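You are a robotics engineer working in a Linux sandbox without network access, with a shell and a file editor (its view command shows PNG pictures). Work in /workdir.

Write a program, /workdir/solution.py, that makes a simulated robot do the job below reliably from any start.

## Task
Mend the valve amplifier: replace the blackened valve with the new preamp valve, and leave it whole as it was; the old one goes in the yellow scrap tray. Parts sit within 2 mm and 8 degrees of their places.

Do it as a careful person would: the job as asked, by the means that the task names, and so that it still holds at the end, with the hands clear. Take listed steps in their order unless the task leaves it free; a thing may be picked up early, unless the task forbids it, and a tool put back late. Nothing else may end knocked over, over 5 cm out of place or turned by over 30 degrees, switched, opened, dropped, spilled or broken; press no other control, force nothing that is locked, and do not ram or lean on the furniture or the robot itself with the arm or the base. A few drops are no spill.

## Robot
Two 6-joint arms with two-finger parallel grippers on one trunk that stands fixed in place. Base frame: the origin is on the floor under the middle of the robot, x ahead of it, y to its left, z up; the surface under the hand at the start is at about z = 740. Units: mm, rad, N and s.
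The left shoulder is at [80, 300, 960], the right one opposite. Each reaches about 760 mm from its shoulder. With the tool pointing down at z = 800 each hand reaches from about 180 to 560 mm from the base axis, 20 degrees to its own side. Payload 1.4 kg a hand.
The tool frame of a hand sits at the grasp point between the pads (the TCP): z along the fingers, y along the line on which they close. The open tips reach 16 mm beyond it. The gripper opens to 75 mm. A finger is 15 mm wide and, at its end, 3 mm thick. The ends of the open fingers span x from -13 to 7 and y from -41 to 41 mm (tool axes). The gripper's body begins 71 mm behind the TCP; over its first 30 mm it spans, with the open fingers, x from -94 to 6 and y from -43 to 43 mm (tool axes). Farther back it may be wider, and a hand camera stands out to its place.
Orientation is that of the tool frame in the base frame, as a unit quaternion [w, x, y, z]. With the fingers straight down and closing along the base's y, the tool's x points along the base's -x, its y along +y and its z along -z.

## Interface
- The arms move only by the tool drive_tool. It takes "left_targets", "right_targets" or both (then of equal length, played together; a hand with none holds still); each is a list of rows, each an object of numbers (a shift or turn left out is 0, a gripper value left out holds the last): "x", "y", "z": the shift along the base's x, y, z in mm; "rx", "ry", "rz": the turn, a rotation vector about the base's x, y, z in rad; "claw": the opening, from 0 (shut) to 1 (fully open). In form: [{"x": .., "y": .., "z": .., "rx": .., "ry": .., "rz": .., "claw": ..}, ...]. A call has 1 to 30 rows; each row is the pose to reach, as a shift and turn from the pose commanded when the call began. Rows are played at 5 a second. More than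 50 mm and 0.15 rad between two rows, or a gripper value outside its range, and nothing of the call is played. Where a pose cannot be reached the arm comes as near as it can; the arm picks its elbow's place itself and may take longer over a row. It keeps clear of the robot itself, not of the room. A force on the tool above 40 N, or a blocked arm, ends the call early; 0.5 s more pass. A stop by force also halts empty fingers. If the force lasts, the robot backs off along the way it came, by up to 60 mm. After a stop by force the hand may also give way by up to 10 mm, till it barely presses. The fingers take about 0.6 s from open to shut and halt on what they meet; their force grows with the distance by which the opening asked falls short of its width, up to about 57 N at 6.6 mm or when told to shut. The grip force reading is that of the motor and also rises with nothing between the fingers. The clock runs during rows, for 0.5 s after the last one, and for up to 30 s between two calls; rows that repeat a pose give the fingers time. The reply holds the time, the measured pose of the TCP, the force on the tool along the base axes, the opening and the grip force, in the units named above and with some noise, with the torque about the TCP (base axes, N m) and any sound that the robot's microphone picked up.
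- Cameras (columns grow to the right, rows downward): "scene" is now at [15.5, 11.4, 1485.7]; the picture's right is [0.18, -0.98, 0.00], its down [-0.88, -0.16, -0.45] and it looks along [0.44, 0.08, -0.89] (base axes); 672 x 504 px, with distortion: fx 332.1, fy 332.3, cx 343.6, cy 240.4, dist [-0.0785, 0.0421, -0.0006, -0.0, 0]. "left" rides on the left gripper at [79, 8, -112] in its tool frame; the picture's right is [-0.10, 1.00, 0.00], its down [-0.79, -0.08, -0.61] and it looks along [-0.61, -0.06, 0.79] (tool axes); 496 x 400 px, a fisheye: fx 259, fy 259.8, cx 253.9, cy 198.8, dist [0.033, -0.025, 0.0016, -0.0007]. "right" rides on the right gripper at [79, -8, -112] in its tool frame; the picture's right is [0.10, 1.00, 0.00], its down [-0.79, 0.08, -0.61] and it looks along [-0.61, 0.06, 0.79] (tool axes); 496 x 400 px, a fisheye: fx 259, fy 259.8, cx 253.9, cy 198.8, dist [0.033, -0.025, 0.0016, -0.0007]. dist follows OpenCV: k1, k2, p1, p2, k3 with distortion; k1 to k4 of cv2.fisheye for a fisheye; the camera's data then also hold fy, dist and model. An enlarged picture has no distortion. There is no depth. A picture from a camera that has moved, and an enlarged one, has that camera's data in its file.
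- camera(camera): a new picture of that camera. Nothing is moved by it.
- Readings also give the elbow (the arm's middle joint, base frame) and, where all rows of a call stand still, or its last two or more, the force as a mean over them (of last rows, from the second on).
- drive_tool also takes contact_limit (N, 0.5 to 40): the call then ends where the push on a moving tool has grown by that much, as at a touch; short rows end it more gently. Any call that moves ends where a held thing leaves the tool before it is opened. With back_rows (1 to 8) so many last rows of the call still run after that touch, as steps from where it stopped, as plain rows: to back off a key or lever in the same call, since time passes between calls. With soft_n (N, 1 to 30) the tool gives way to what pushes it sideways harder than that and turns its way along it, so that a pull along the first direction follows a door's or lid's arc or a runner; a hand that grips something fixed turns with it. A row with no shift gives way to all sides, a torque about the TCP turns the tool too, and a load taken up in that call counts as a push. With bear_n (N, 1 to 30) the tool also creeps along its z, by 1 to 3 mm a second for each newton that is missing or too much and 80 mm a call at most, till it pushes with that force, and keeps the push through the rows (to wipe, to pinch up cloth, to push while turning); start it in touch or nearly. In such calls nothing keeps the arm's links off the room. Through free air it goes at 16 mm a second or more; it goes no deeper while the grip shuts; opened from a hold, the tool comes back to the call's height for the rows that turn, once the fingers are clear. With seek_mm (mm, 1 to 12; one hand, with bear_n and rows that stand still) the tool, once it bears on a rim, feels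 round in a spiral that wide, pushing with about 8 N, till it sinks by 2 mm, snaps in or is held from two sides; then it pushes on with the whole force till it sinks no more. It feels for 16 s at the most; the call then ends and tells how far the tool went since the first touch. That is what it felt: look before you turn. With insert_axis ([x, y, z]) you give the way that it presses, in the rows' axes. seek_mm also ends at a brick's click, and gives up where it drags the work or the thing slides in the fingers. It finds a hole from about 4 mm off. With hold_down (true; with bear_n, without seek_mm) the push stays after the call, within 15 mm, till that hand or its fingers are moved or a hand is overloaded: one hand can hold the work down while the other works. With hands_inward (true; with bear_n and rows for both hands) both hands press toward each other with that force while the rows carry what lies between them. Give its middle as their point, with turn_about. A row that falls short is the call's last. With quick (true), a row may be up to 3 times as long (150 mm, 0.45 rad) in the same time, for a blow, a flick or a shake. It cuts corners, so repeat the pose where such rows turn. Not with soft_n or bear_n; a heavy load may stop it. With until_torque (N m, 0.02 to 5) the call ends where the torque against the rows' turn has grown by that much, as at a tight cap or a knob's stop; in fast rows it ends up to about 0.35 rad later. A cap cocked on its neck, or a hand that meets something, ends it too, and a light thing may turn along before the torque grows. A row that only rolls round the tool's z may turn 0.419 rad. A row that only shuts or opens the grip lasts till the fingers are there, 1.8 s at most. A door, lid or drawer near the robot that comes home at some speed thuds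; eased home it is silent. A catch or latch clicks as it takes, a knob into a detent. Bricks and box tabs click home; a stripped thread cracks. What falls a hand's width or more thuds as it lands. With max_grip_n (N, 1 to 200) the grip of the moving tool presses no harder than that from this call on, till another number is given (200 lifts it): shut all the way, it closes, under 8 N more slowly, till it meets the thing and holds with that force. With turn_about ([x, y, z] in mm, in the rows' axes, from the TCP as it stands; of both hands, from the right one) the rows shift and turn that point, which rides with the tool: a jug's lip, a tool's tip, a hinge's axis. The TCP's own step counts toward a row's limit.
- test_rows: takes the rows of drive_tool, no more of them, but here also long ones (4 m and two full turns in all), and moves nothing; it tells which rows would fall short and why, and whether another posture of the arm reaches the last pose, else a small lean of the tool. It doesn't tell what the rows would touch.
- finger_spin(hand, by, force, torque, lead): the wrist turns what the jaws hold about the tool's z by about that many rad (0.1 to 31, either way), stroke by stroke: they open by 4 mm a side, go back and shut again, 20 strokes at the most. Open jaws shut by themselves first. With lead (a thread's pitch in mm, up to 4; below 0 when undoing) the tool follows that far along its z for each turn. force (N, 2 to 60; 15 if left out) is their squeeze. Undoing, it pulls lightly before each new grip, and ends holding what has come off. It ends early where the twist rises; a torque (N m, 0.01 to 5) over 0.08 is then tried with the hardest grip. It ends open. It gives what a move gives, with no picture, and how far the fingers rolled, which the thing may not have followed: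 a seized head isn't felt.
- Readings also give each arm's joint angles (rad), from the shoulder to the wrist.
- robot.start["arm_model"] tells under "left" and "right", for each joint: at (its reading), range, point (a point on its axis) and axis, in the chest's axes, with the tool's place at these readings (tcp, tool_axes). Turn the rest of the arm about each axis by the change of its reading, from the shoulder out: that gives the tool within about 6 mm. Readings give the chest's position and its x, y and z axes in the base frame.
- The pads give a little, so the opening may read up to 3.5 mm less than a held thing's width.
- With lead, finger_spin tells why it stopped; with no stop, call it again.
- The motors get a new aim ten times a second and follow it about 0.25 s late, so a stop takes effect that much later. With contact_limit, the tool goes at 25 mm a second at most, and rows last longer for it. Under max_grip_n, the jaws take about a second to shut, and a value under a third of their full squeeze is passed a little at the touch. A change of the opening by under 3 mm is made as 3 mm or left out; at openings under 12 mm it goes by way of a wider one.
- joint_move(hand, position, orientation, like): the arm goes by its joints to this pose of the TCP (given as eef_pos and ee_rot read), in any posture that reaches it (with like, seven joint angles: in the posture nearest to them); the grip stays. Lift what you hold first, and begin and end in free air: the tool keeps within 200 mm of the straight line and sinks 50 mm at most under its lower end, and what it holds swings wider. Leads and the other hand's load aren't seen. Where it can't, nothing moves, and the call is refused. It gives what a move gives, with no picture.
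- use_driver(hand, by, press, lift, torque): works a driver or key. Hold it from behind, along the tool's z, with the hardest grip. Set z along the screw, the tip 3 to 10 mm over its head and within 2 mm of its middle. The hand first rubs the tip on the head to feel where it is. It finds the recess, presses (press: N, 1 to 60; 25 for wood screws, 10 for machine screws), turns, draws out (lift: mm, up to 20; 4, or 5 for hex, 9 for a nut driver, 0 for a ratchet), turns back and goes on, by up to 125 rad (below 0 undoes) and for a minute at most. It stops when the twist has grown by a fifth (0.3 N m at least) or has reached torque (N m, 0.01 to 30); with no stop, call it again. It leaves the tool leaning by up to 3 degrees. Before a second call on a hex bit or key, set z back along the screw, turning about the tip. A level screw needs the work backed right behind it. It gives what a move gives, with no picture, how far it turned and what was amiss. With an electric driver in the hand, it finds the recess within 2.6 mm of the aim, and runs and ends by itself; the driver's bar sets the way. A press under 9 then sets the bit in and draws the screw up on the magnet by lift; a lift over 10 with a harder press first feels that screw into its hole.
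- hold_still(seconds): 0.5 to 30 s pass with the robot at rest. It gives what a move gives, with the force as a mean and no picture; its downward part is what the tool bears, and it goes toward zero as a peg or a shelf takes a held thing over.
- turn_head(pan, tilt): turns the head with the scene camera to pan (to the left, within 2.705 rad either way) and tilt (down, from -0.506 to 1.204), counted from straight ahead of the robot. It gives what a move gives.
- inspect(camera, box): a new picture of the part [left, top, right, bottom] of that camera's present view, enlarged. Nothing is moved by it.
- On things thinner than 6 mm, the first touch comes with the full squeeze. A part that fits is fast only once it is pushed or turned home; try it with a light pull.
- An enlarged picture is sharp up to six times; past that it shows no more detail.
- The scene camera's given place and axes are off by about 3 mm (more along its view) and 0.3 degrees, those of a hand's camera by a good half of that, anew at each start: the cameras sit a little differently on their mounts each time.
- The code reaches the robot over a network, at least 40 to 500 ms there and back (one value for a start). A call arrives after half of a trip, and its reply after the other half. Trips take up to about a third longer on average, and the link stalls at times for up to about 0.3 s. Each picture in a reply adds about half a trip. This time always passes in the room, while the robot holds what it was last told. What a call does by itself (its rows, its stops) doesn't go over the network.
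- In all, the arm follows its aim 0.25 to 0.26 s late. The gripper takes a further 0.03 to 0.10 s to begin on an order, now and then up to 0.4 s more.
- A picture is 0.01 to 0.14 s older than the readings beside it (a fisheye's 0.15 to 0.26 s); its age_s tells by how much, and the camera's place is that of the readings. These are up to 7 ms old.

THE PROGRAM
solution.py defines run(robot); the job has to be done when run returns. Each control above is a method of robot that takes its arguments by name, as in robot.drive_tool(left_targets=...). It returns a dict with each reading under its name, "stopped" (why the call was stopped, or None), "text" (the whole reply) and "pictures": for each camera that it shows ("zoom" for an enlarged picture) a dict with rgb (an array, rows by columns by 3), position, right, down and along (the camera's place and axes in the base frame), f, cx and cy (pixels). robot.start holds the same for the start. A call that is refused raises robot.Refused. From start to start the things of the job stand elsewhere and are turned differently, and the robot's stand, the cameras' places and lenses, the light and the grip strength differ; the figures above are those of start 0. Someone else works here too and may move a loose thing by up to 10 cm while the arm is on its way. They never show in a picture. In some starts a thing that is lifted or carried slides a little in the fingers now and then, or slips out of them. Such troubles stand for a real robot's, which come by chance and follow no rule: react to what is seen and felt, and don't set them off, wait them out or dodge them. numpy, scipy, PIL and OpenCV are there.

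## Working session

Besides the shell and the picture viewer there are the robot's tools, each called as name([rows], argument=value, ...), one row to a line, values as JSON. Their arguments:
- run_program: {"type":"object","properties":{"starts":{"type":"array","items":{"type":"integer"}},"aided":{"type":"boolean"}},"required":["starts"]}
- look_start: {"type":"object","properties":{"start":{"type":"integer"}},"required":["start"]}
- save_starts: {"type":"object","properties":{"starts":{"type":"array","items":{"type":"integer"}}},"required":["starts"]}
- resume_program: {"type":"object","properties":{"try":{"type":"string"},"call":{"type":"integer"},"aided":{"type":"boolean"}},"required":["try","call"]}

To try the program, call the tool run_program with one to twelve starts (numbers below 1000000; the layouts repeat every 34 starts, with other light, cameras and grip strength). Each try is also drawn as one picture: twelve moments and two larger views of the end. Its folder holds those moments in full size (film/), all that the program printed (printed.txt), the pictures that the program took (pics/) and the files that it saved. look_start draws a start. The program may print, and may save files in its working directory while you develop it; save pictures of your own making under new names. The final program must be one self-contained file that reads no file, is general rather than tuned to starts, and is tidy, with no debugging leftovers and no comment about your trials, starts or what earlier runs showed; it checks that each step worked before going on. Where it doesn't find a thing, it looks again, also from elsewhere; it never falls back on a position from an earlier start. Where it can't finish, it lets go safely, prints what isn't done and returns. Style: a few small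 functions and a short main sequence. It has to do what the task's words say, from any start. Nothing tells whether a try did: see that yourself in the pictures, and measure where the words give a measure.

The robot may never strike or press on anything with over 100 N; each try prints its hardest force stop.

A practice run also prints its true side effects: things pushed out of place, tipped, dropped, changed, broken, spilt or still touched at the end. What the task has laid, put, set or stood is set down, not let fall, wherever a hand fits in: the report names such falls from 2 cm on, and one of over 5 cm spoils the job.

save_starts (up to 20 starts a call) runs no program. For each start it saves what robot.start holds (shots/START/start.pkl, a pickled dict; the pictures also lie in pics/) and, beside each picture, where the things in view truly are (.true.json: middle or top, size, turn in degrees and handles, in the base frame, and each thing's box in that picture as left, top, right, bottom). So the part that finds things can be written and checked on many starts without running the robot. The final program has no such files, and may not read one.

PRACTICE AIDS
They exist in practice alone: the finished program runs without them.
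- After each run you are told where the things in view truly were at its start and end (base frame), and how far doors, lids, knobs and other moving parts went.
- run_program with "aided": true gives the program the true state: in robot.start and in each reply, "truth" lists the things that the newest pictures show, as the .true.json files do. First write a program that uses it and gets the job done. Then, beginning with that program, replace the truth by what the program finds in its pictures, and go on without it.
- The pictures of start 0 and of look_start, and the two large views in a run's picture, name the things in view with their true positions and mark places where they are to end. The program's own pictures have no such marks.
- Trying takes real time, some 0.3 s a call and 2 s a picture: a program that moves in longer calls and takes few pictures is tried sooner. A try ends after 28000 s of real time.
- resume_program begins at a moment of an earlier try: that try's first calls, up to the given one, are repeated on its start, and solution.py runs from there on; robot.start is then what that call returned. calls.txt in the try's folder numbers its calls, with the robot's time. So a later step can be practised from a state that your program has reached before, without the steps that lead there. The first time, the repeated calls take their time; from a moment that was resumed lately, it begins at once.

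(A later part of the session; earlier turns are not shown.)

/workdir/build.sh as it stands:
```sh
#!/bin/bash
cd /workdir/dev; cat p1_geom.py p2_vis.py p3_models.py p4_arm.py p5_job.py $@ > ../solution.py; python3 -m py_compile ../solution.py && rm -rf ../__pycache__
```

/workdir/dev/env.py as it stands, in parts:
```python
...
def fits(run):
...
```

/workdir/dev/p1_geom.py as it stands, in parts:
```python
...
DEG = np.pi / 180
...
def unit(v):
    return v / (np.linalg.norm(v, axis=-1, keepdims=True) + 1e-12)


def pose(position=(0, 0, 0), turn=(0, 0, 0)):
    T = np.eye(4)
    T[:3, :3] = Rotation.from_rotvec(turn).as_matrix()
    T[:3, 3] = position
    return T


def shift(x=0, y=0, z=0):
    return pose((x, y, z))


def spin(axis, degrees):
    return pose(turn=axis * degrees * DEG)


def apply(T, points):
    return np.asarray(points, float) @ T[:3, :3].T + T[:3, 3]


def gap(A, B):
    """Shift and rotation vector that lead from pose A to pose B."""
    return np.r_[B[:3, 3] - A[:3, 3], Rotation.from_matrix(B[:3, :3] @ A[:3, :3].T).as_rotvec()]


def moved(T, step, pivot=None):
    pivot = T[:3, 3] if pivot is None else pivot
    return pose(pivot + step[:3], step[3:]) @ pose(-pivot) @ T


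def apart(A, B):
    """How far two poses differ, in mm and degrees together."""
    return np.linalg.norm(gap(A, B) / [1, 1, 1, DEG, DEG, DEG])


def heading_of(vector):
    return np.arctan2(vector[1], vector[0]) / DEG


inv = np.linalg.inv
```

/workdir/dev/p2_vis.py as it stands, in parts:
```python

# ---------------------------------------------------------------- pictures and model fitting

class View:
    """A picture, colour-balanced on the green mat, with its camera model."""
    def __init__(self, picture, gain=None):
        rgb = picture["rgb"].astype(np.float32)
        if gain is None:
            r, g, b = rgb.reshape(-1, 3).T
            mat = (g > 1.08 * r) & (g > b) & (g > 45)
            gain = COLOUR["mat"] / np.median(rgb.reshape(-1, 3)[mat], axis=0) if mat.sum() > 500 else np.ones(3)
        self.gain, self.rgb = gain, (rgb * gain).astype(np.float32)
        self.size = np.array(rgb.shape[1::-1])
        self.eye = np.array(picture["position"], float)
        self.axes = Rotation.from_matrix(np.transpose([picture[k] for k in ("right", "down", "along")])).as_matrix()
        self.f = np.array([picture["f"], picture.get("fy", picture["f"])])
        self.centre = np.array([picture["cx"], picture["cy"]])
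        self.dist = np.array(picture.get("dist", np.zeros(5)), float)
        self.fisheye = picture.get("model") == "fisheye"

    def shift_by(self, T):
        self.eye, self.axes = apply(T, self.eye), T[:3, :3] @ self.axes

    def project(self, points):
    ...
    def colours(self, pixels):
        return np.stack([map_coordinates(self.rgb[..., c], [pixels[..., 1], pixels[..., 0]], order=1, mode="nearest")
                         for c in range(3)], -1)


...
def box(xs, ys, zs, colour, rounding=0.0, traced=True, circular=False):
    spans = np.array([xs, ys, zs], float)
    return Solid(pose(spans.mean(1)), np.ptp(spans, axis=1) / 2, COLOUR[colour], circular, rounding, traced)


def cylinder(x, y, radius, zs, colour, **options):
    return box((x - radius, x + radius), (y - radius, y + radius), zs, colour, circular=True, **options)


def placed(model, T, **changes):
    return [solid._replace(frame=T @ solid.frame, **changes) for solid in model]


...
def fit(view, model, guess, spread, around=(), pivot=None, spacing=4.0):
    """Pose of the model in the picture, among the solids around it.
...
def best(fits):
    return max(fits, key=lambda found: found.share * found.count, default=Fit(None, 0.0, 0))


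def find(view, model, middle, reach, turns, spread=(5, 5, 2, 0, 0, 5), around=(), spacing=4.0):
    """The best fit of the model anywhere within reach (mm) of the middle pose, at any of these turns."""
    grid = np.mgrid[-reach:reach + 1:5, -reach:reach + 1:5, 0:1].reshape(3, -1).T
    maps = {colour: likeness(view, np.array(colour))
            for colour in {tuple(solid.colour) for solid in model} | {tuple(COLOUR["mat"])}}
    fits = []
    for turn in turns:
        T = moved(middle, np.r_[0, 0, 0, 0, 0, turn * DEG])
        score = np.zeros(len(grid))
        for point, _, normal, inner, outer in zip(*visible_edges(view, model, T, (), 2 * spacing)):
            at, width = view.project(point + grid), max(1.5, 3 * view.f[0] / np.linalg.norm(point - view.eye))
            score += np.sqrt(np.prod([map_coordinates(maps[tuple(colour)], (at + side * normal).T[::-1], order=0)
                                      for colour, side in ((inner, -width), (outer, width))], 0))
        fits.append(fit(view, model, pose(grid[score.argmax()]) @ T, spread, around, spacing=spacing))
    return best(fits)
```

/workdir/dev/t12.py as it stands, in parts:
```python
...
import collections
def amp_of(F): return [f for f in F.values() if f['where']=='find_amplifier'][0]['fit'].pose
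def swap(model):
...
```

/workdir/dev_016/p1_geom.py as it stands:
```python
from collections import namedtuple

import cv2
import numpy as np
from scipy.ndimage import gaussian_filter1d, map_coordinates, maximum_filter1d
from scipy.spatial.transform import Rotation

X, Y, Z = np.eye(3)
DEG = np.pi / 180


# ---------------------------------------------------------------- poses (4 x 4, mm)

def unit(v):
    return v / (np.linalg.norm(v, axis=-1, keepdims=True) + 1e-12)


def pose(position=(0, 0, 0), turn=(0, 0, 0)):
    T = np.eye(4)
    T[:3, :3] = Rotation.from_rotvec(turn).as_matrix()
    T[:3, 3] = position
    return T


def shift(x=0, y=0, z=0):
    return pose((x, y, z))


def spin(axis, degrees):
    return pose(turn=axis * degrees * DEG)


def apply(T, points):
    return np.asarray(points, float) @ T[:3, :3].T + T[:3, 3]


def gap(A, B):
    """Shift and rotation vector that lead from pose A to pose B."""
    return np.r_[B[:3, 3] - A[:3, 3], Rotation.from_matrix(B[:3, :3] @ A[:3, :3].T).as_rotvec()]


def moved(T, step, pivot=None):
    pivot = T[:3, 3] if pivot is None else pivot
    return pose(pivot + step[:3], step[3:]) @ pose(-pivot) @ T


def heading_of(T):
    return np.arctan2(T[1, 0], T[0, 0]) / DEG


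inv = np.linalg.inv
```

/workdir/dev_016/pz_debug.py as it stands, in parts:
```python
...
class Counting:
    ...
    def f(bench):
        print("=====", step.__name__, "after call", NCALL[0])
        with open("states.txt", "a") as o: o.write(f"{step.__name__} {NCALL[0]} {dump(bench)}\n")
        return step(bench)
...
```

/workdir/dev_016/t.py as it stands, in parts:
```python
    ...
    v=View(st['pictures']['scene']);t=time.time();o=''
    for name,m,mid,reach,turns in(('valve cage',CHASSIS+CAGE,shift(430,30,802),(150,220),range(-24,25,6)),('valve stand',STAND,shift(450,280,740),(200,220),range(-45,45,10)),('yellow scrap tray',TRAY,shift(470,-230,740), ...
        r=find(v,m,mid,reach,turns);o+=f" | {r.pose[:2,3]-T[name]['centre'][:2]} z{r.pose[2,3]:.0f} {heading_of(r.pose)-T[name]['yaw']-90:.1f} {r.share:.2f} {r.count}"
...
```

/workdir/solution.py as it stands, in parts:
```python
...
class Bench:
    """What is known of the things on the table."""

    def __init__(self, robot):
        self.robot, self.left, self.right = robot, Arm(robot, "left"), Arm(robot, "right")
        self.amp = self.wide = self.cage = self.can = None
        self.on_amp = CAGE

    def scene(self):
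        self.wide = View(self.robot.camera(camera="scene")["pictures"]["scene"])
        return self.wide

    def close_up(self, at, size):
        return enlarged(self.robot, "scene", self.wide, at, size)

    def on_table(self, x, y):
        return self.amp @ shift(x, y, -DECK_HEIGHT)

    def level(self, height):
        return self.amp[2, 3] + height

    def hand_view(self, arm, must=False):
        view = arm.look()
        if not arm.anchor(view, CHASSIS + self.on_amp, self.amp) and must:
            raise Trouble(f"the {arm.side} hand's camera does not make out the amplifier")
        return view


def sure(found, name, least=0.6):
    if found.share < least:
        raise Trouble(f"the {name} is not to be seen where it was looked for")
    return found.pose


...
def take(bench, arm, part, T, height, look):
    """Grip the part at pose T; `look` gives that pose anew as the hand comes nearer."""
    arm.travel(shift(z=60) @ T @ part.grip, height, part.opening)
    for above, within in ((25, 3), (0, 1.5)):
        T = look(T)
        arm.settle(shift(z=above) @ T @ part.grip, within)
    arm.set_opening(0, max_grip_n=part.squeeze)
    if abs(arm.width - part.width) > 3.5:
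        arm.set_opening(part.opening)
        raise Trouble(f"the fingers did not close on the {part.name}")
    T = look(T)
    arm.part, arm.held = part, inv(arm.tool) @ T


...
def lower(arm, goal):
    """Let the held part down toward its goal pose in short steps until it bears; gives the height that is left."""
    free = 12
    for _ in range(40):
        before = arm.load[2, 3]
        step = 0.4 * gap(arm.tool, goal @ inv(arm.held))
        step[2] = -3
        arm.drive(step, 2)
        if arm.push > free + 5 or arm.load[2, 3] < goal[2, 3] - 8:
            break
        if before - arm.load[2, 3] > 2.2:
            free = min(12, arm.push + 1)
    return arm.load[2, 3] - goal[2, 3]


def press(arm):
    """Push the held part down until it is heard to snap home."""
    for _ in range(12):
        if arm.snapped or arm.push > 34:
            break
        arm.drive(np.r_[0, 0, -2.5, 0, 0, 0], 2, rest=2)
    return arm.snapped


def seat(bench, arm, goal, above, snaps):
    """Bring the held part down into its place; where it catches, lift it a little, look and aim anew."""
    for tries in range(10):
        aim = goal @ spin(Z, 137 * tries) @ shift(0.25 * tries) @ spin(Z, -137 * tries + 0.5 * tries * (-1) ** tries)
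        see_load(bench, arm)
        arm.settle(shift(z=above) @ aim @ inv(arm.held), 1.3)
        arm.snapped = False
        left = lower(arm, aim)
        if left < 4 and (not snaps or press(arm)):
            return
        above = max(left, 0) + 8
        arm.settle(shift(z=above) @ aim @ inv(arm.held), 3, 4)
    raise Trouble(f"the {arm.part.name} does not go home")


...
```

```bash
cd /workdir && cat > dev/p3_models.py <<'E'


# ---------------------------------------------------------------- the things of the job
# Each model has its origin in the middle of its foot, x away from its front, z up. The amplifier's origin is on
# its deck under the middle valve; a valve's is under its base, where the pins begin.

COLOUR = {name: np.array(rgb, float) for name, rgb in dict(
    mat=(78, 100, 82), red=(112, 58, 56), cream=(105, 102, 80), black=(42, 42, 42), grey=(66, 64, 64),
    steel=(135, 133, 130), white=(185, 185, 180), wood=(165, 128, 82), yellow=(185, 148, 45), brown=(62, 34, 18),
    rust=(110, 65, 46), glass=(80, 74, 72), smoke=(52, 47, 43), soot=(30, 25, 22), mica=(110, 108, 102),
    tin=(88, 100, 88)).items()}

CHASSIS = [box((-49.5, 110), (-140, 140), (-56, 0), "red", rounding=2.5),
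           box((-51.5, -49.5), (-129.5, 129.5), (-45.2, -6), "cream"),
           *(box((-64, -50), (y - 10, y + 10), (-40, -20), "black", traced=False) for y in (-10, 40)),
           box((66.5, 89.5), (46, 110), (0, 46), "grey"), box((57, 99), (55, 103), (0, 42), "grey", traced=False),
           box((66.5, 89.5), (-114, -30), (0, 58), "grey"), box((57, 99), (-106, -38), (0, 54), "grey", traced=False),
           cylinder(78, 8, 16, (0, 48), "red", traced=False), cylinder(78, 8, 16, (49.9, 50), "white")]
DECK = [*(cylinder(-25.3, y, 2.5, (0.2, 0.3), "white") for y in (-70, 0, 70)),
        *(box((-33, 33), (y - 6, y + 6), (0, 11), "steel", traced=False) for y in (-104, 104)),
        cylinder(0, 0, 16, (0, 76), "glass", traced=False), cylinder(0, -70, 16, (0, 68), "glass", traced=False)]
COLLAR = [cylinder(0, 0, 18.1, (8.9, 9), "white")]
CAGE = [*(box((-35.5, 35.5), (-111.8, 111.8), zs, colour, traced=traced)
          for zs, colour, traced in (((0, 78), "black", True), ((78, 91.9), "black", False), ((91.9, 92), "grey", True))),
        box((-7, 7), (-42, 42), (108, 118), "steel", rounding=2.5)]
CAN = [cylinder(0, 0, 21.15, (-0.7, 63.7), "tin"), cylinder(0, 0, 19.1, (65.5, 65.6), "white"),
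       cylinder(0, 0, 6.6, (65.6, 65.65), "black")]
LYING_CAN = [cylinder(0, 0, 21.15, (-0.7, 65.6), "steel", rounding=1), CAN[2]]
VALVE = [cylinder(0, 0, 15.7, (0, 19.5), "brown"), cylinder(0, 0, 14, (19.5, 19.6), "smoke", traced=False),
         *placed([cylinder(0, 0, 2.55, (15.7, 15.8), "white")], shift(z=10.5) @ spin(Y, -90)),
         *(cylinder(0, 0, 13, (z - 0.1, z), "mica") for z in (25.9, 42.9)),
         box((-6, 6), (-8, 8), (25.9, 42.7), "smoke", traced=False), cylinder(0, 0, 13.5, (49, 55), "black", traced=False)]
SOOTY_VALVE = [cylinder(0, 0, 15.7, (0, 20), "brown"), cylinder(0, 0, 13.7, (20, 51), "soot"),
               cylinder(0, 0, 13.5, (50, 55.5), "white", rounding=2.7)]
LYING_VALVE = [cylinder(0, 0, 15.7, (0, 19.5), "rust"), cylinder(0, 0, 13.8, (19.5, 51), "smoke", rounding=2)]
STAND = [box((-40, 40), (-40, 40), (0, 24), "wood", rounding=3)]
TRAY = [box((-55, 55), (-75, 75), (0, 30), "yellow", rounding=8)]
TRAY_INSIDE = [box((-55, 55), (-75, 75), (0, 3), "yellow"),
               *(box((x - 1, x + 1), (-75, 75), (0, 30), "yellow") for x in (-54, 54)),
               *(box((-55, 55), (y - 1, y + 1), (0, 30), "yellow") for y in (-74, 74))]
ROBOT_PLATE = [box((-200, 158), (-410, 410), (880, 893), "grey")]
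SOCKET = shift(y=70)
IN_STAND = shift(z=22)
DECK_HEIGHT = 62


def gripper(width):
    """The hand in its own frame, as far as it hides things from a camera."""
    fingers = [box((x, 7), (side * width / 2, side * (width / 2 + thick)), zs, "black") for side in (-1, 1)
               for x, thick, zs in ((-13, 4, (-5, 16)), (-30, 8, (-35, -5)), (-70, 12, (-71, -35)))]
    return [*fingers, box((-94, 8), (-50, 50), (-140, -69), "black")]


def grip(height, heading, lean):
    """Tool pose that takes an upright thing at this height, the fingers leaning toward the heading."""
    return shift(z=height) @ spin(Z, heading) @ spin(Y, 180 - lean)


@dataclass(eq=False)
class Part:
    name: str
    model: list
    lying: list             # its model when it lies on its side
    home: np.ndarray        # its place on the amplifier
    height: float
    pins: float
    grip: np.ndarray
    width: float            # between the shut fingers
    opening: float
    squeeze: float
    clearance: float        # how high its foot is carried

    def on_its_side(self):
        """Its pose when it lies across the origin with its top toward x."""
        return shift(z=self.model[0].half[0]) @ spin(Y, 90) @ shift(z=-self.height / 2)


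CAGE_PART = Part("cage", CAGE, [], np.eye(4), 118, 0, grip(114, -90, 45), 14, 50, 200, 904)
CAN_PART = Part("shield can", CAN, LYING_CAN, SOCKET, 65, 0, grip(36, -5, 22), 41, 58, 30, 882)
OLD_VALVE = Part("blackened valve", SOOTY_VALVE, LYING_VALVE, SOCKET, 56, 13, grip(45, 18, 55), 28, 44, 30, 915)
NEW_VALVE = Part("new valve", VALVE, LYING_VALVE, SOCKET, 56, 13, grip(40, -10, 22), 28, 56, 35, 852)
E
cat > dev/p4_arm.py <<'E'


# ---------------------------------------------------------------- the arms

class Trouble(Exception):
    """Something did not work."""


class Arm:
    """One arm. Its readings are off by some mm and degrees; `error` is that offset, as last seen by its camera."""
    MOST_DOUBT = np.array([7, 7, 7, 3, 3, 3.0])
    CLEARANCE = 950

    def __init__(self, robot, side, places):
        self.robot, self.side, self.places = robot, side, places
        self.sign = 1 if side == "left" else -1
        self.error, self.doubt = np.zeros(6), self.MOST_DOUBT
        self.gain = View(robot.start["pictures"][side]).gain
        self.part = self.held = self.wide = None
        self.snapped = self.dropped = False
        self.note(robot.start)

    def note(self, reply):
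        turn = Rotation.from_quat(np.roll(reply[self.side + "_ee_rot"], -1)).as_rotvec()
        self.read = pose(reply[self.side + "_eef_pos"], turn)
        self.push, self.width = reply[self.side + "_force"][2], reply[self.side + "_grip_width"]
        self.snapped |= "snap" in reply["text"]

    @property
    def tool(self):
        return moved(self.read, self.error)

    @property
    def load(self):
        """Pose of the held part."""
        return self.tool @ self.held

    def outward(self, T):
        """Level way from the arm's base to a pose."""
        return (T[:3, 3] - (60, 300 * self.sign, 0)) * (1, 1, 0)

    def within_reach(self, target):
        """The tool pose, leaned outward if it is too far out for a steeper hand."""
        out = self.outward(target)
        needed = (np.linalg.norm(out) - 465 + 0.28 * (target[2, 3] - 767)) / 4.5 * DEG
        more = max(0, needed - np.arcsin(target[:3, 2] @ unit(out)))
        return moved(target, np.r_[0, 0, 0, more * np.cross(unit(out), Z)])

    def drive(self, step, count=1, rest=1, opening=None, **options):
        """Shift and turn the commanded pose by this step in so many rows, then stand still for some more."""
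        shares = np.minimum(np.arange(1, count + rest + 1) / count, 1)
        rows = [dict(zip(("x", "y", "z", "rx", "ry", "rz"), map(float, share * step))) for share in shares]
        if opening is not None:
            rows = [dict(row, claw=min(1.0, opening / 75)) for row in rows]
        reply = self.robot.drive_tool(**{self.side + "_targets": rows}, **options)
        self.note(reply)
        if self.part:
            self.places[self.part] = self.load
            if self.width < 0.6 * self.part.width:
                name, self.part, self.dropped = self.part.name, None, True
                raise Trouble(f"the {name} slipped out of the {self.side} hand")
        if reply["stopped"]:
            raise Trouble(f"the {self.side} arm was stopped: {reply['stopped']}")

    def move(self, target, pace=25, opening=None):
        """Straight to the target, by about `pace` mm a row."""
        step = gap(self.read, moved(self.within_reach(target), -self.error))
        length, angle = np.linalg.norm(step[:3]), np.linalg.norm(step[3:])
        self.doubt = np.minimum(self.doubt + (length / 500 + angle / 2) * self.MOST_DOUBT, self.MOST_DOUBT)
        self.drive(step, int(np.clip(np.ceil(max(length / pace, angle / 0.09)), 1, 28)), opening=opening)

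    def settle(self, target, within, pace=10):
        """Move, then work off what friction and sag leave of the way."""
        for tries in range(7):
            miss = gap(self.tool, self.within_reach(target))
            length = np.linalg.norm(miss[:3])
            if length < within and np.linalg.norm(miss[3:]) < within * DEG:
                break
            if tries > 1 and length > 12:
                raise Trouble(f"the {self.side} hand does not get where it should")
            self.move(target, pace)

    def raised(self, tool):
        """The tool pose, raised to where the hand and its load clear everything on the table."""
        if not self.part:
            return shift(z=max(0, self.CLEARANCE - tool[2, 3])) @ tool
        body = placed(self.part.model, tool @ self.held)[0]
        return shift(z=max(0, self.part.clearance - body.frame[2, 3] + np.abs(body.frame[2, :3]) @ body.half)) @ tool

    def rise(self):
        if apart(self.tool, self.raised(self.tool)) > 6:
            self.move(self.raised(self.tool), 12)

    def travel(self, target, opening=None):
        """Up, across, and down to the target."""
        self.rise()
        self.move(self.raised(target), opening=opening)
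        if apart(target, self.raised(target)) > 1:
            self.settle(self.raised(target), 8)
            self.move(target, 15)

    def park(self):
        """Out of the head camera's way."""
        target = shift(270, 420 * self.sign) @ grip(self.CLEARANCE, 0, 22)
        if apart(self.tool, target) > 25:
            self.travel(target)

    def set_opening(self, opening, **options):
        self.drive(np.zeros(6), 3, opening=opening, **options)

    def look(self, at=None, size=0):
        """A picture of the hand camera, placed by the known error; enlarged about a point if one is given."""
        if at is None:
            view = self.wide = View(self.robot.camera(camera=self.side)["pictures"][self.side], self.gain)
        else:
            view = enlarged(self.robot, self.side, self.wide, at, size)
        view.shift_by(self.tool @ inv(self.read))
        return view

    def hand(self):
        return placed(gripper(self.width), self.tool)

    def anchor(self, view, model, known):
        """Learn the error from a thing whose true pose is known."""
        around = self.hand() + (placed(self.part.model, self.load) if self.part else [])
        found = fit(view, model, known, self.doubt, around, self.tool[:3, 3])
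        if found.count < 70 or found.share < 0.48:
            return False
        view.shift_by(known @ inv(found.pose))
        self.error = gap(self.read, known @ inv(found.pose) @ self.tool)
        self.doubt = 0.3 * self.MOST_DOUBT
        return True


def enlarged(robot, camera, wide, at, size):
    """A new, enlarged picture of the region of this size (mm) about a point; `wide` is the camera's whole view."""
    half = min(0.5, 0.5 * size * wide.f[0] / np.linalg.norm(at - wide.eye) / wide.size[0]) * wide.size
    middle = np.clip(wide.project(at), half, wide.size - half)
    reply = robot.inspect(camera=camera, box=[int(v) for v in (*(middle - half), *(middle + half))])
    return View(reply["pictures"]["zoom"], wide.gain)
E
cat > dev/p5_job.py <<'E'


# ---------------------------------------------------------------- looking

class Bench:
    """What is known of the things on the table."""

    def __init__(self, robot):
        self.robot, self.places, self.fitted = robot, {}, {CAGE_PART, CAN_PART, OLD_VALVE}
        self.left, self.right = Arm(robot, "left", self.places), Arm(robot, "right", self.places)
        self.amp = self.wide = self.before = None
        self.setbacks = 0

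    def close_up(self, at, size):
        return enlarged(self.robot, "scene", self.wide, at, size)

    def on_table(self, x, y):
        return self.amp @ shift(x, y, -DECK_HEIGHT)

    def around(self):
        """The solids that hide or back a part in a picture."""
        return ROBOT_PLATE + placed(CHASSIS + DECK, self.amp)

    def amplifier(self):
        """The model of the amplifier with what is on it now."""
        if CAGE_PART in self.fitted:
            return CHASSIS + CAGE
        plug = [cylinder(0, 0, 15, (0, 57), "smoke", traced=False)] if NEW_VALVE in self.fitted else COLLAR
        plug = [cylinder(0, 0, 18.1, (0, 9), "glass", traced=False), *SOOTY_VALVE] if OLD_VALVE in self.fitted else plug
        return CHASSIS + DECK + placed(CAN if CAN_PART in self.fitted else plug, SOCKET)

    def changes(self):
        """Middles of the patches of the table that look different since the part in work was last seen."""
        grid = apply(self.on_table(0, 0), np.mgrid[-260:260:3, -450:500:3, 18:19][..., 0].transpose(1, 2, 0))
        then, now = (np.log(gaussian_filter(view.colours(view.project(grid)), (1, 1, 0)) + 12)
                     for view in (self.before, self.wide))
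        changed = np.linalg.norm(now - then - 0.7 * (now - then).mean(-1, keepdims=True), axis=-1) > 0.1
        patches, count = label(cv2.morphologyEx(changed.astype(np.uint8), cv2.MORPH_OPEN, np.ones((4, 4))))
        largest = sorted((grid[patches == i + 1] for i in range(count)), key=len, reverse=True)
        return [patch.mean(0) for patch in largest[:5] if len(patch) > 50]


def sure(found, name, least=0.5):
    if found.share < least:
        raise Trouble(f"the {name} is not to be seen where it was looked for")
    return found.pose


def survey(bench):
    """Clear the view and find the amplifier; after a setback the head looks from another side."""
    bench.left.park()
    bench.right.park()
    eye = bench.robot.start["pictures"]["scene"]["position"]
    bench.robot.turn_head(pan=(0.05, 0.25, -0.15)[bench.setbacks % 3], tilt=float(np.arctan2(eye[2] - 780, 430 - eye[0])))
    bench.wide = View(bench.robot.camera(camera="scene")["pictures"]["scene"])
    models = CHASSIS + CAGE, CHASSIS + DECK
    rough = best(find(bench.wide, model, shift(430, 30, 802), 220, range(-30, 31, 6)) for model in models)
    view = bench.close_up(apply(sure(rough, "amplifier", 0.3), (20, 0, 20)), 380)
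    bench.amp = sure(best(fit(view, model, rough.pose, (3, 3, 3, 0, 0, 1)) for model in models), "amplifier", 0.4)


def find_tray(bench):
    return sure(find(bench.wide, TRAY, bench.on_table(60, -270), 190, range(-90, 90, 10)), "scrap tray")


def find_stand(bench):
    return sure(find(bench.wide, STAND, bench.on_table(50, 260), 190, range(-45, 45, 10)), "valve stand")


def look_for(bench, part, spot, around):
    """The best fit of the part near this spot, on the table or on the deck, standing or lying."""
    x, y, _ = apply(inv(bench.amp), spot)
    levels = [-DECK_HEIGHT, 0] if -130 < x < 160 and abs(y) < 190 else [-DECK_HEIGHT]
    if part is CAGE_PART:
        rests, reach, spread, spacing = [(np.eye(4), CAGE, range(-60, 61, 10))], 150, (5, 5, 5, 4, 4, 5), 4
    else:
        rests = [(shift(z=part.pins), part.model, (-70,) if part is CAN_PART else range(-30, 31, 15)),
                 (part.on_its_side(), part.lying, range(0, 360, 30))]
        reach, spread, spacing = 45, (5, 5, 2, 0, 0, 10), 2
    view = bench.close_up(apply(bench.amp, (x, y, -20)), 4.5 * reach + 20)
    return best(find(view, model, bench.amp @ shift(x, y, level), reach, turns, spread, around, spacing, rest)
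                for level in levels for rest, model, turns in rests)


def locate(bench, part):
    """Pose of a part: in its place, near where it was last, or else where the table has changed."""
    if part in bench.fitted:
        return bench.amp @ part.home
    if part not in bench.places:
        return find_stand(bench) @ IN_STAND
    around = bench.around() + (placed(TRAY_INSIDE, find_tray(bench)) if part is OLD_VALVE else [])
    found = look_for(bench, part, apply(bench.places[part], (0, 0, part.height / 2)), around)
    if found.share < 0.6:
        found = best([found, *(look_for(bench, part, spot, around) for spot in bench.changes())])
    return sure(found, part.name, 0.4)


def lies(T):
    return T[2, 2] < 0.7


def see(bench, arm, name, model, T):
    """Pose of a thing before the hand, which is expected at T. Without a model it is fast on the amplifier."""
    view = arm.look()
    anchored = arm.anchor(view, bench.amplifier(), bench.amp)
    if model:
        spread = np.hypot(arm.doubt, (4, 4, 0, 0, 0, 3))
        return sure(fit(view, model, T, spread, bench.around() + arm.hand(), arm.tool[:3, 3], 3), name, 0.55)
    if not anchored:
        raise Trouble(f"the {arm.side} hand's camera does not make out the amplifier")
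    return T


def see_load(bench, arm):
    """Measure anew how the held part sits in the fingers, where it may have slid down or tipped."""
    part = arm.part
    if part is CAGE_PART:
        view, spacing = bench.close_up(apply(arm.load, (0, 0, 40)), 360), 4
    else:
        view, spacing = arm.look(), 1.5
        arm.anchor(view, bench.amplifier(), bench.amp)
        if part is NEW_VALVE:
            view = arm.look(apply(arm.load, (0, 0, 22)), 110)
    around, tool = bench.around() + arm.hand(), arm.tool
    found = fit(view, part.model, arm.load, (3, 3, 3, 2.5, 2.5, 3), around, tool[:3, 3], spacing)
    slid = best(fit(view, part.model, shift(z=-drop) @ tool @ spin(Y, tip) @ inv(part.grip), (6, 6, 6, 4, 4, 3),
                    around, tool[:3, 3], spacing) for drop in (0, 12, 24) for tip in (-20, -10, 0, 10, 20))
    if slid.share * slid.count > 1.25 * found.share * found.count:
        found = slid
    if found.share > 0.35:
        arm.held = inv(tool) @ found.pose
    return found.share > 0.35


# ---------------------------------------------------------------- handling

def fetch(bench, arm, part, T, hold):
    """Grip the part at pose T with the tool at `hold` on it, looking as the hand comes nearer, and lift it."""
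    model = None if part in bench.fitted else part.lying if lies(T) else part.model
    if part is NEW_VALVE and part not in bench.places:
        model = VALVE + placed(STAND, inv(IN_STAND))
    if part in bench.fitted and part in VANTAGE:
        arm.travel(T @ VANTAGE[part], part.opening)
        see(bench, arm, part.name, model, T)
    further = 7 * (bench.setbacks % 3)
    arm.travel(shift(z=60 + further) @ T @ hold, part.opening)
    for above, within in ((25 + further, 3), (0, 1.5)):
        T = see(bench, arm, part.name, model, T)
        arm.settle(shift(z=above) @ T @ hold, within)
    arm.set_opening(0, max_grip_n=part.squeeze)
    if abs(arm.width - part.width) > 4:
        arm.set_opening(part.opening)
        raise Trouble(f"the fingers did not close on the {part.name}")
    arm.part, arm.held, start = part, inv(arm.tool) @ T, arm.tool
    bench.fitted.discard(part)
    for z in (8, 16, 30):
        arm.move(shift(z=z) @ start, 4)


def carry(bench, arm, goal, stages):
    """Take the held part up, across and down to these heights over its goal, minding how it sits in the fingers."""
    arm.rise()
    see_load(bench, arm)
    arm.travel(arm.raised(goal @ inv(arm.held)))
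    for above in stages:
        see_load(bench, arm)
        arm.settle(shift(z=above) @ goal @ inv(arm.held), 2.5)


def lower(arm, goal):
    """Let the held part down toward its goal pose in short steps until it bears; gives the height that is left."""
    free = 12
    for _ in range(40):
        before = arm.load[2, 3]
        step = 0.4 * gap(arm.tool, goal @ inv(arm.held))
        step[2] = -3
        arm.drive(step, 2)
        if arm.push > free + 5 or arm.load[2, 3] < goal[2, 3] - 12:
            break
        if before - arm.load[2, 3] > 2.2:
            free = min(12, arm.push + 1)
    return arm.load[2, 3] - goal[2, 3]


def press(arm):
    """Push the held part down until it is heard to snap home."""
    for _ in range(12):
        if arm.snapped or arm.push > 34:
            break
        arm.drive(np.r_[0, 0, -2.5, 0, 0, 0], 2, rest=2)
    return arm.snapped


def seat(bench, arm, above):
    """Bring the held part down into its place; where it catches, lift it a little, look and aim anew."""
    goal = bench.amp @ arm.part.home
    for tries in range(10):
        aim = goal @ spin(Z, 137 * tries) @ shift(0.25 * tries) @ spin(Z, -137 * tries + 0.5 * tries * (-1) ** tries)
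        if not see_load(bench, arm):
            raise Trouble(f"the {arm.part.name} is not to be made out in the hand")
        arm.settle(shift(z=above) @ aim @ inv(arm.held), 1.3)
        arm.snapped = False
        left = lower(arm, aim)
        if left < 4 and arm.part is CAGE_PART:
            return let_go(arm)
        if left < 4 and press(arm):
            bench.fitted.add(arm.part)
            return let_go(arm)
        above = max(left, 0) + 8
        arm.settle(shift(z=above) @ aim @ inv(arm.held), 3, 4)
    raise Trouble(f"the {arm.part.name} does not go home")


def let_go(arm):
    if arm.push > 6:
        arm.drive(np.r_[0, 0, arm.push / 2.5, 0, 0, 0], 3)
    opening, arm.part, arm.dropped = arm.part.opening, None, False
    arm.set_opening(opening)
    arm.move(shift(z=60) @ arm.tool, 10)


def set_down(arm, spot):
    arm.settle(shift(z=24) @ spot @ inv(arm.held), 4)
    if lower(arm, spot) > 16:
        raise Trouble(f"the {arm.part.name} bears on something above the table")
    let_go(arm)


# ---------------------------------------------------------------- a part that has fallen over

def righting_spot(bench):
    """A free spot, turned so that the left hand can stand up a part that lies there."""
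    spot = shift(300, bench.amp[1, 3] + 290, bench.amp[2, 3] - DECK_HEIGHT)
    return spot @ spin(Z, heading_of(bench.left.outward(spot)) - 65)


def lay_ready(bench, arm):
    spot = righting_spot(bench) @ arm.part.on_its_side()
    arm.travel(arm.raised(shift(*spot[:3, 3]) @ grip(0, heading_of(arm.outward(spot)), 0)))
    arm.travel(shift(z=60) @ spot @ inv(arm.held))
    set_down(arm, spot)


def stand_up(bench, arm):
    arm.travel(shift(z=60) @ righting_spot(bench) @ inv(arm.held))
    set_down(arm, righting_spot(bench))


def choose_move(bench, arm, part, T, deliver):
    """How to hold the part and what to do with it. One that lies is first laid at the righting spot, then stood up."""
    if not lies(T):
        return part.grip, deliver
    from_above, slanted = (shift(x=-6) @ grip(part.height / 2 + 7, 0, lean) for lean in (90, 55))
    if T[:3, 2] @ arm.outward(T) < 0:
        from_above = from_above @ spin(Z, 180)
    if part is OLD_VALVE:
        return from_above, deliver
    miss = gap(T, righting_spot(bench) @ part.on_its_side())
    if np.linalg.norm(miss[:3]) > 60 or np.linalg.norm(miss[3:]) > 20 * DEG:
        return from_above, lay_ready
    return slanted, stand_up


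# ---------------------------------------------------------------- the job

VANTAGE = {CAGE_PART: shift(y=120, z=90) @ CAGE_PART.grip, OLD_VALVE: shift(-20, -90) @ grip(140, 18, 35)}
ASIDE = {CAGE_PART: shift(-135, -170, -DECK_HEIGHT), CAN_PART: shift(-115, 110, -DECK_HEIGHT) @ spin(Z, -70)}


def put_aside(bench, arm):
    spot = bench.amp @ ASIDE[arm.part]
    carry(bench, arm, spot, (70, 24))
    set_down(arm, spot)


def is_aside(bench, part, T):
    return apart(T, bench.amp @ ASIDE[part]) < 25


def scrap(bench, arm):
    """Touch the valve down in the tray, then draw it along in a loose grip till it lies."""
    try:
        tray = find_tray(bench)
        arm.rise()
        arm.move(shift(*tray[:3, 3]) @ grip(210, 10, 25))
        arm.move(shift(*tray[:3, 3]) @ grip(120, 10, 15))
        middle = shift(*see(bench, arm, "scrap tray", TRAY, tray)[:3, 3]) @ spin(Z, 10)
    except Trouble:
        if arm.part:
            survey(bench)
        raise
    arm.settle(middle @ grip(62, 0, 15), 4)
    arm.set_opening(0, max_grip_n=8)
    for x, z in ((0, 52), (8, 44), (15, 35), (19, 27)):
        arm.move(middle @ shift(x) @ grip(z, 0, 15), 4)
    let_go(arm)


def is_in_tray(bench, part, T):
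    return (np.abs(apply(inv(find_tray(bench)) @ T, (0, 0, part.height / 2))) < (45, 65, 40)).all()


def put_in_place(bench, arm):
    *stages, last = {NEW_VALVE: (24, 20), CAN_PART: (68, 66), CAGE_PART: (92, 40, 20)}[arm.part]
    carry(bench, arm, bench.amp @ arm.part.home, stages)
    seat(bench, arm, last)


def is_in_place(bench, part, T):
    return part in bench.fitted or part is CAGE_PART and apart(T, bench.amp) < 4


JOB = [("take the cage off", CAGE_PART, put_aside, is_aside),
       ("take the shield can off", CAN_PART, put_aside, is_aside),
       ("put the blackened valve in the scrap tray", OLD_VALVE, scrap, is_in_tray),
       ("press the new valve into its socket", NEW_VALVE, put_in_place, is_in_place),
       ("press the shield can back on", CAN_PART, put_in_place, is_in_place),
       ("put the cage back on", CAGE_PART, put_in_place, is_in_place)]


def complete(bench, part, deliver, is_done):
    """Look, fetch and deliver until the part is seen where it was set down to stay."""
    arm, move, bench.setbacks = bench.right if part is OLD_VALVE else bench.left, deliver, 0
    for _ in range(12):
        try:
            if not arm.part:
                survey(bench)
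                T, bench.before = locate(bench, part), bench.wide
                if not arm.dropped and is_done(bench, part, T):
                    return True
                hold, move = choose_move(bench, arm, part, T, deliver)
                fetch(bench, arm, part, T, hold)
            move(bench, arm)
        except (Trouble, bench.robot.Refused) as trouble:
            print(f"Setback: {trouble}.")
            bench.setbacks += 1
            if bench.setbacks > 5:
                break
    return False


def stand_down(bench):
    """Set down what is still held and clear the hands."""
    for arm in (bench.left, bench.right):
        try:
            if arm.part:
                spot = shift(300, 400 * arm.sign, bench.amp[2, 3] - DECK_HEIGHT + arm.part.pins)
                spot = spot @ arm.part.on_its_side() if lies(arm.load) else spot
                spot = bench.amp @ ASIDE[arm.part] if arm.part is CAGE_PART else spot
                arm.travel(shift(z=60) @ spot @ inv(arm.held))
                set_down(arm, spot)
            arm.park()
        except (Trouble, bench.robot.Refused) as trouble:
            print(f"Could not clear the {arm.side} hand: {trouble}.")


def run(robot):
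    bench = Bench(robot)
    for number, (_, part, deliver, is_done) in enumerate(JOB):
        if not complete(bench, part, deliver, is_done):
            stand_down(bench)
            print("Not done: " + "; ".join(step[0] for step in JOB[number:]) + ".")
            return
    print("The amplifier is mended.")
E
python3 - <<'E'
p='/workdir/dev/p2_vis.py';s=open(p).read()
s=s.replace('''def find(view, model, middle, reach, turns, spread=(5, 5, 2, 0, 0, 5), around=(), spacing=4.0):
    """The best fit of the model anywhere within reach (mm) of the middle pose, at any of these turns."""''','''def find(view, model, middle, reach, turns, spread=(5, 5, 2, 0, 0, 5), around=(), spacing=4.0, rest=np.eye(4)):
    """The best fit of the model, resting that way anywhere within reach (mm) of the middle, at any of these turns."""''')
s=s.replace('''        T = moved(middle, np.r_[0, 0, 0, 0, 0, turn * DEG])
''','''        T = middle @ spin(Z, turn) @ rest
''')
s=s.replace('''        fits.append(fit(view, model, pose(grid[score.argmax()]) @ T, spread, around, spacing=spacing))''','''        step = grid[score.argmax()]
        fits.append(fit(view, model, pose(step) @ T, spread, around, middle[:3, 3] + step, spacing))''')
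open(p,'w').write(s)
E
./build.sh
```

```text
(no output)
```

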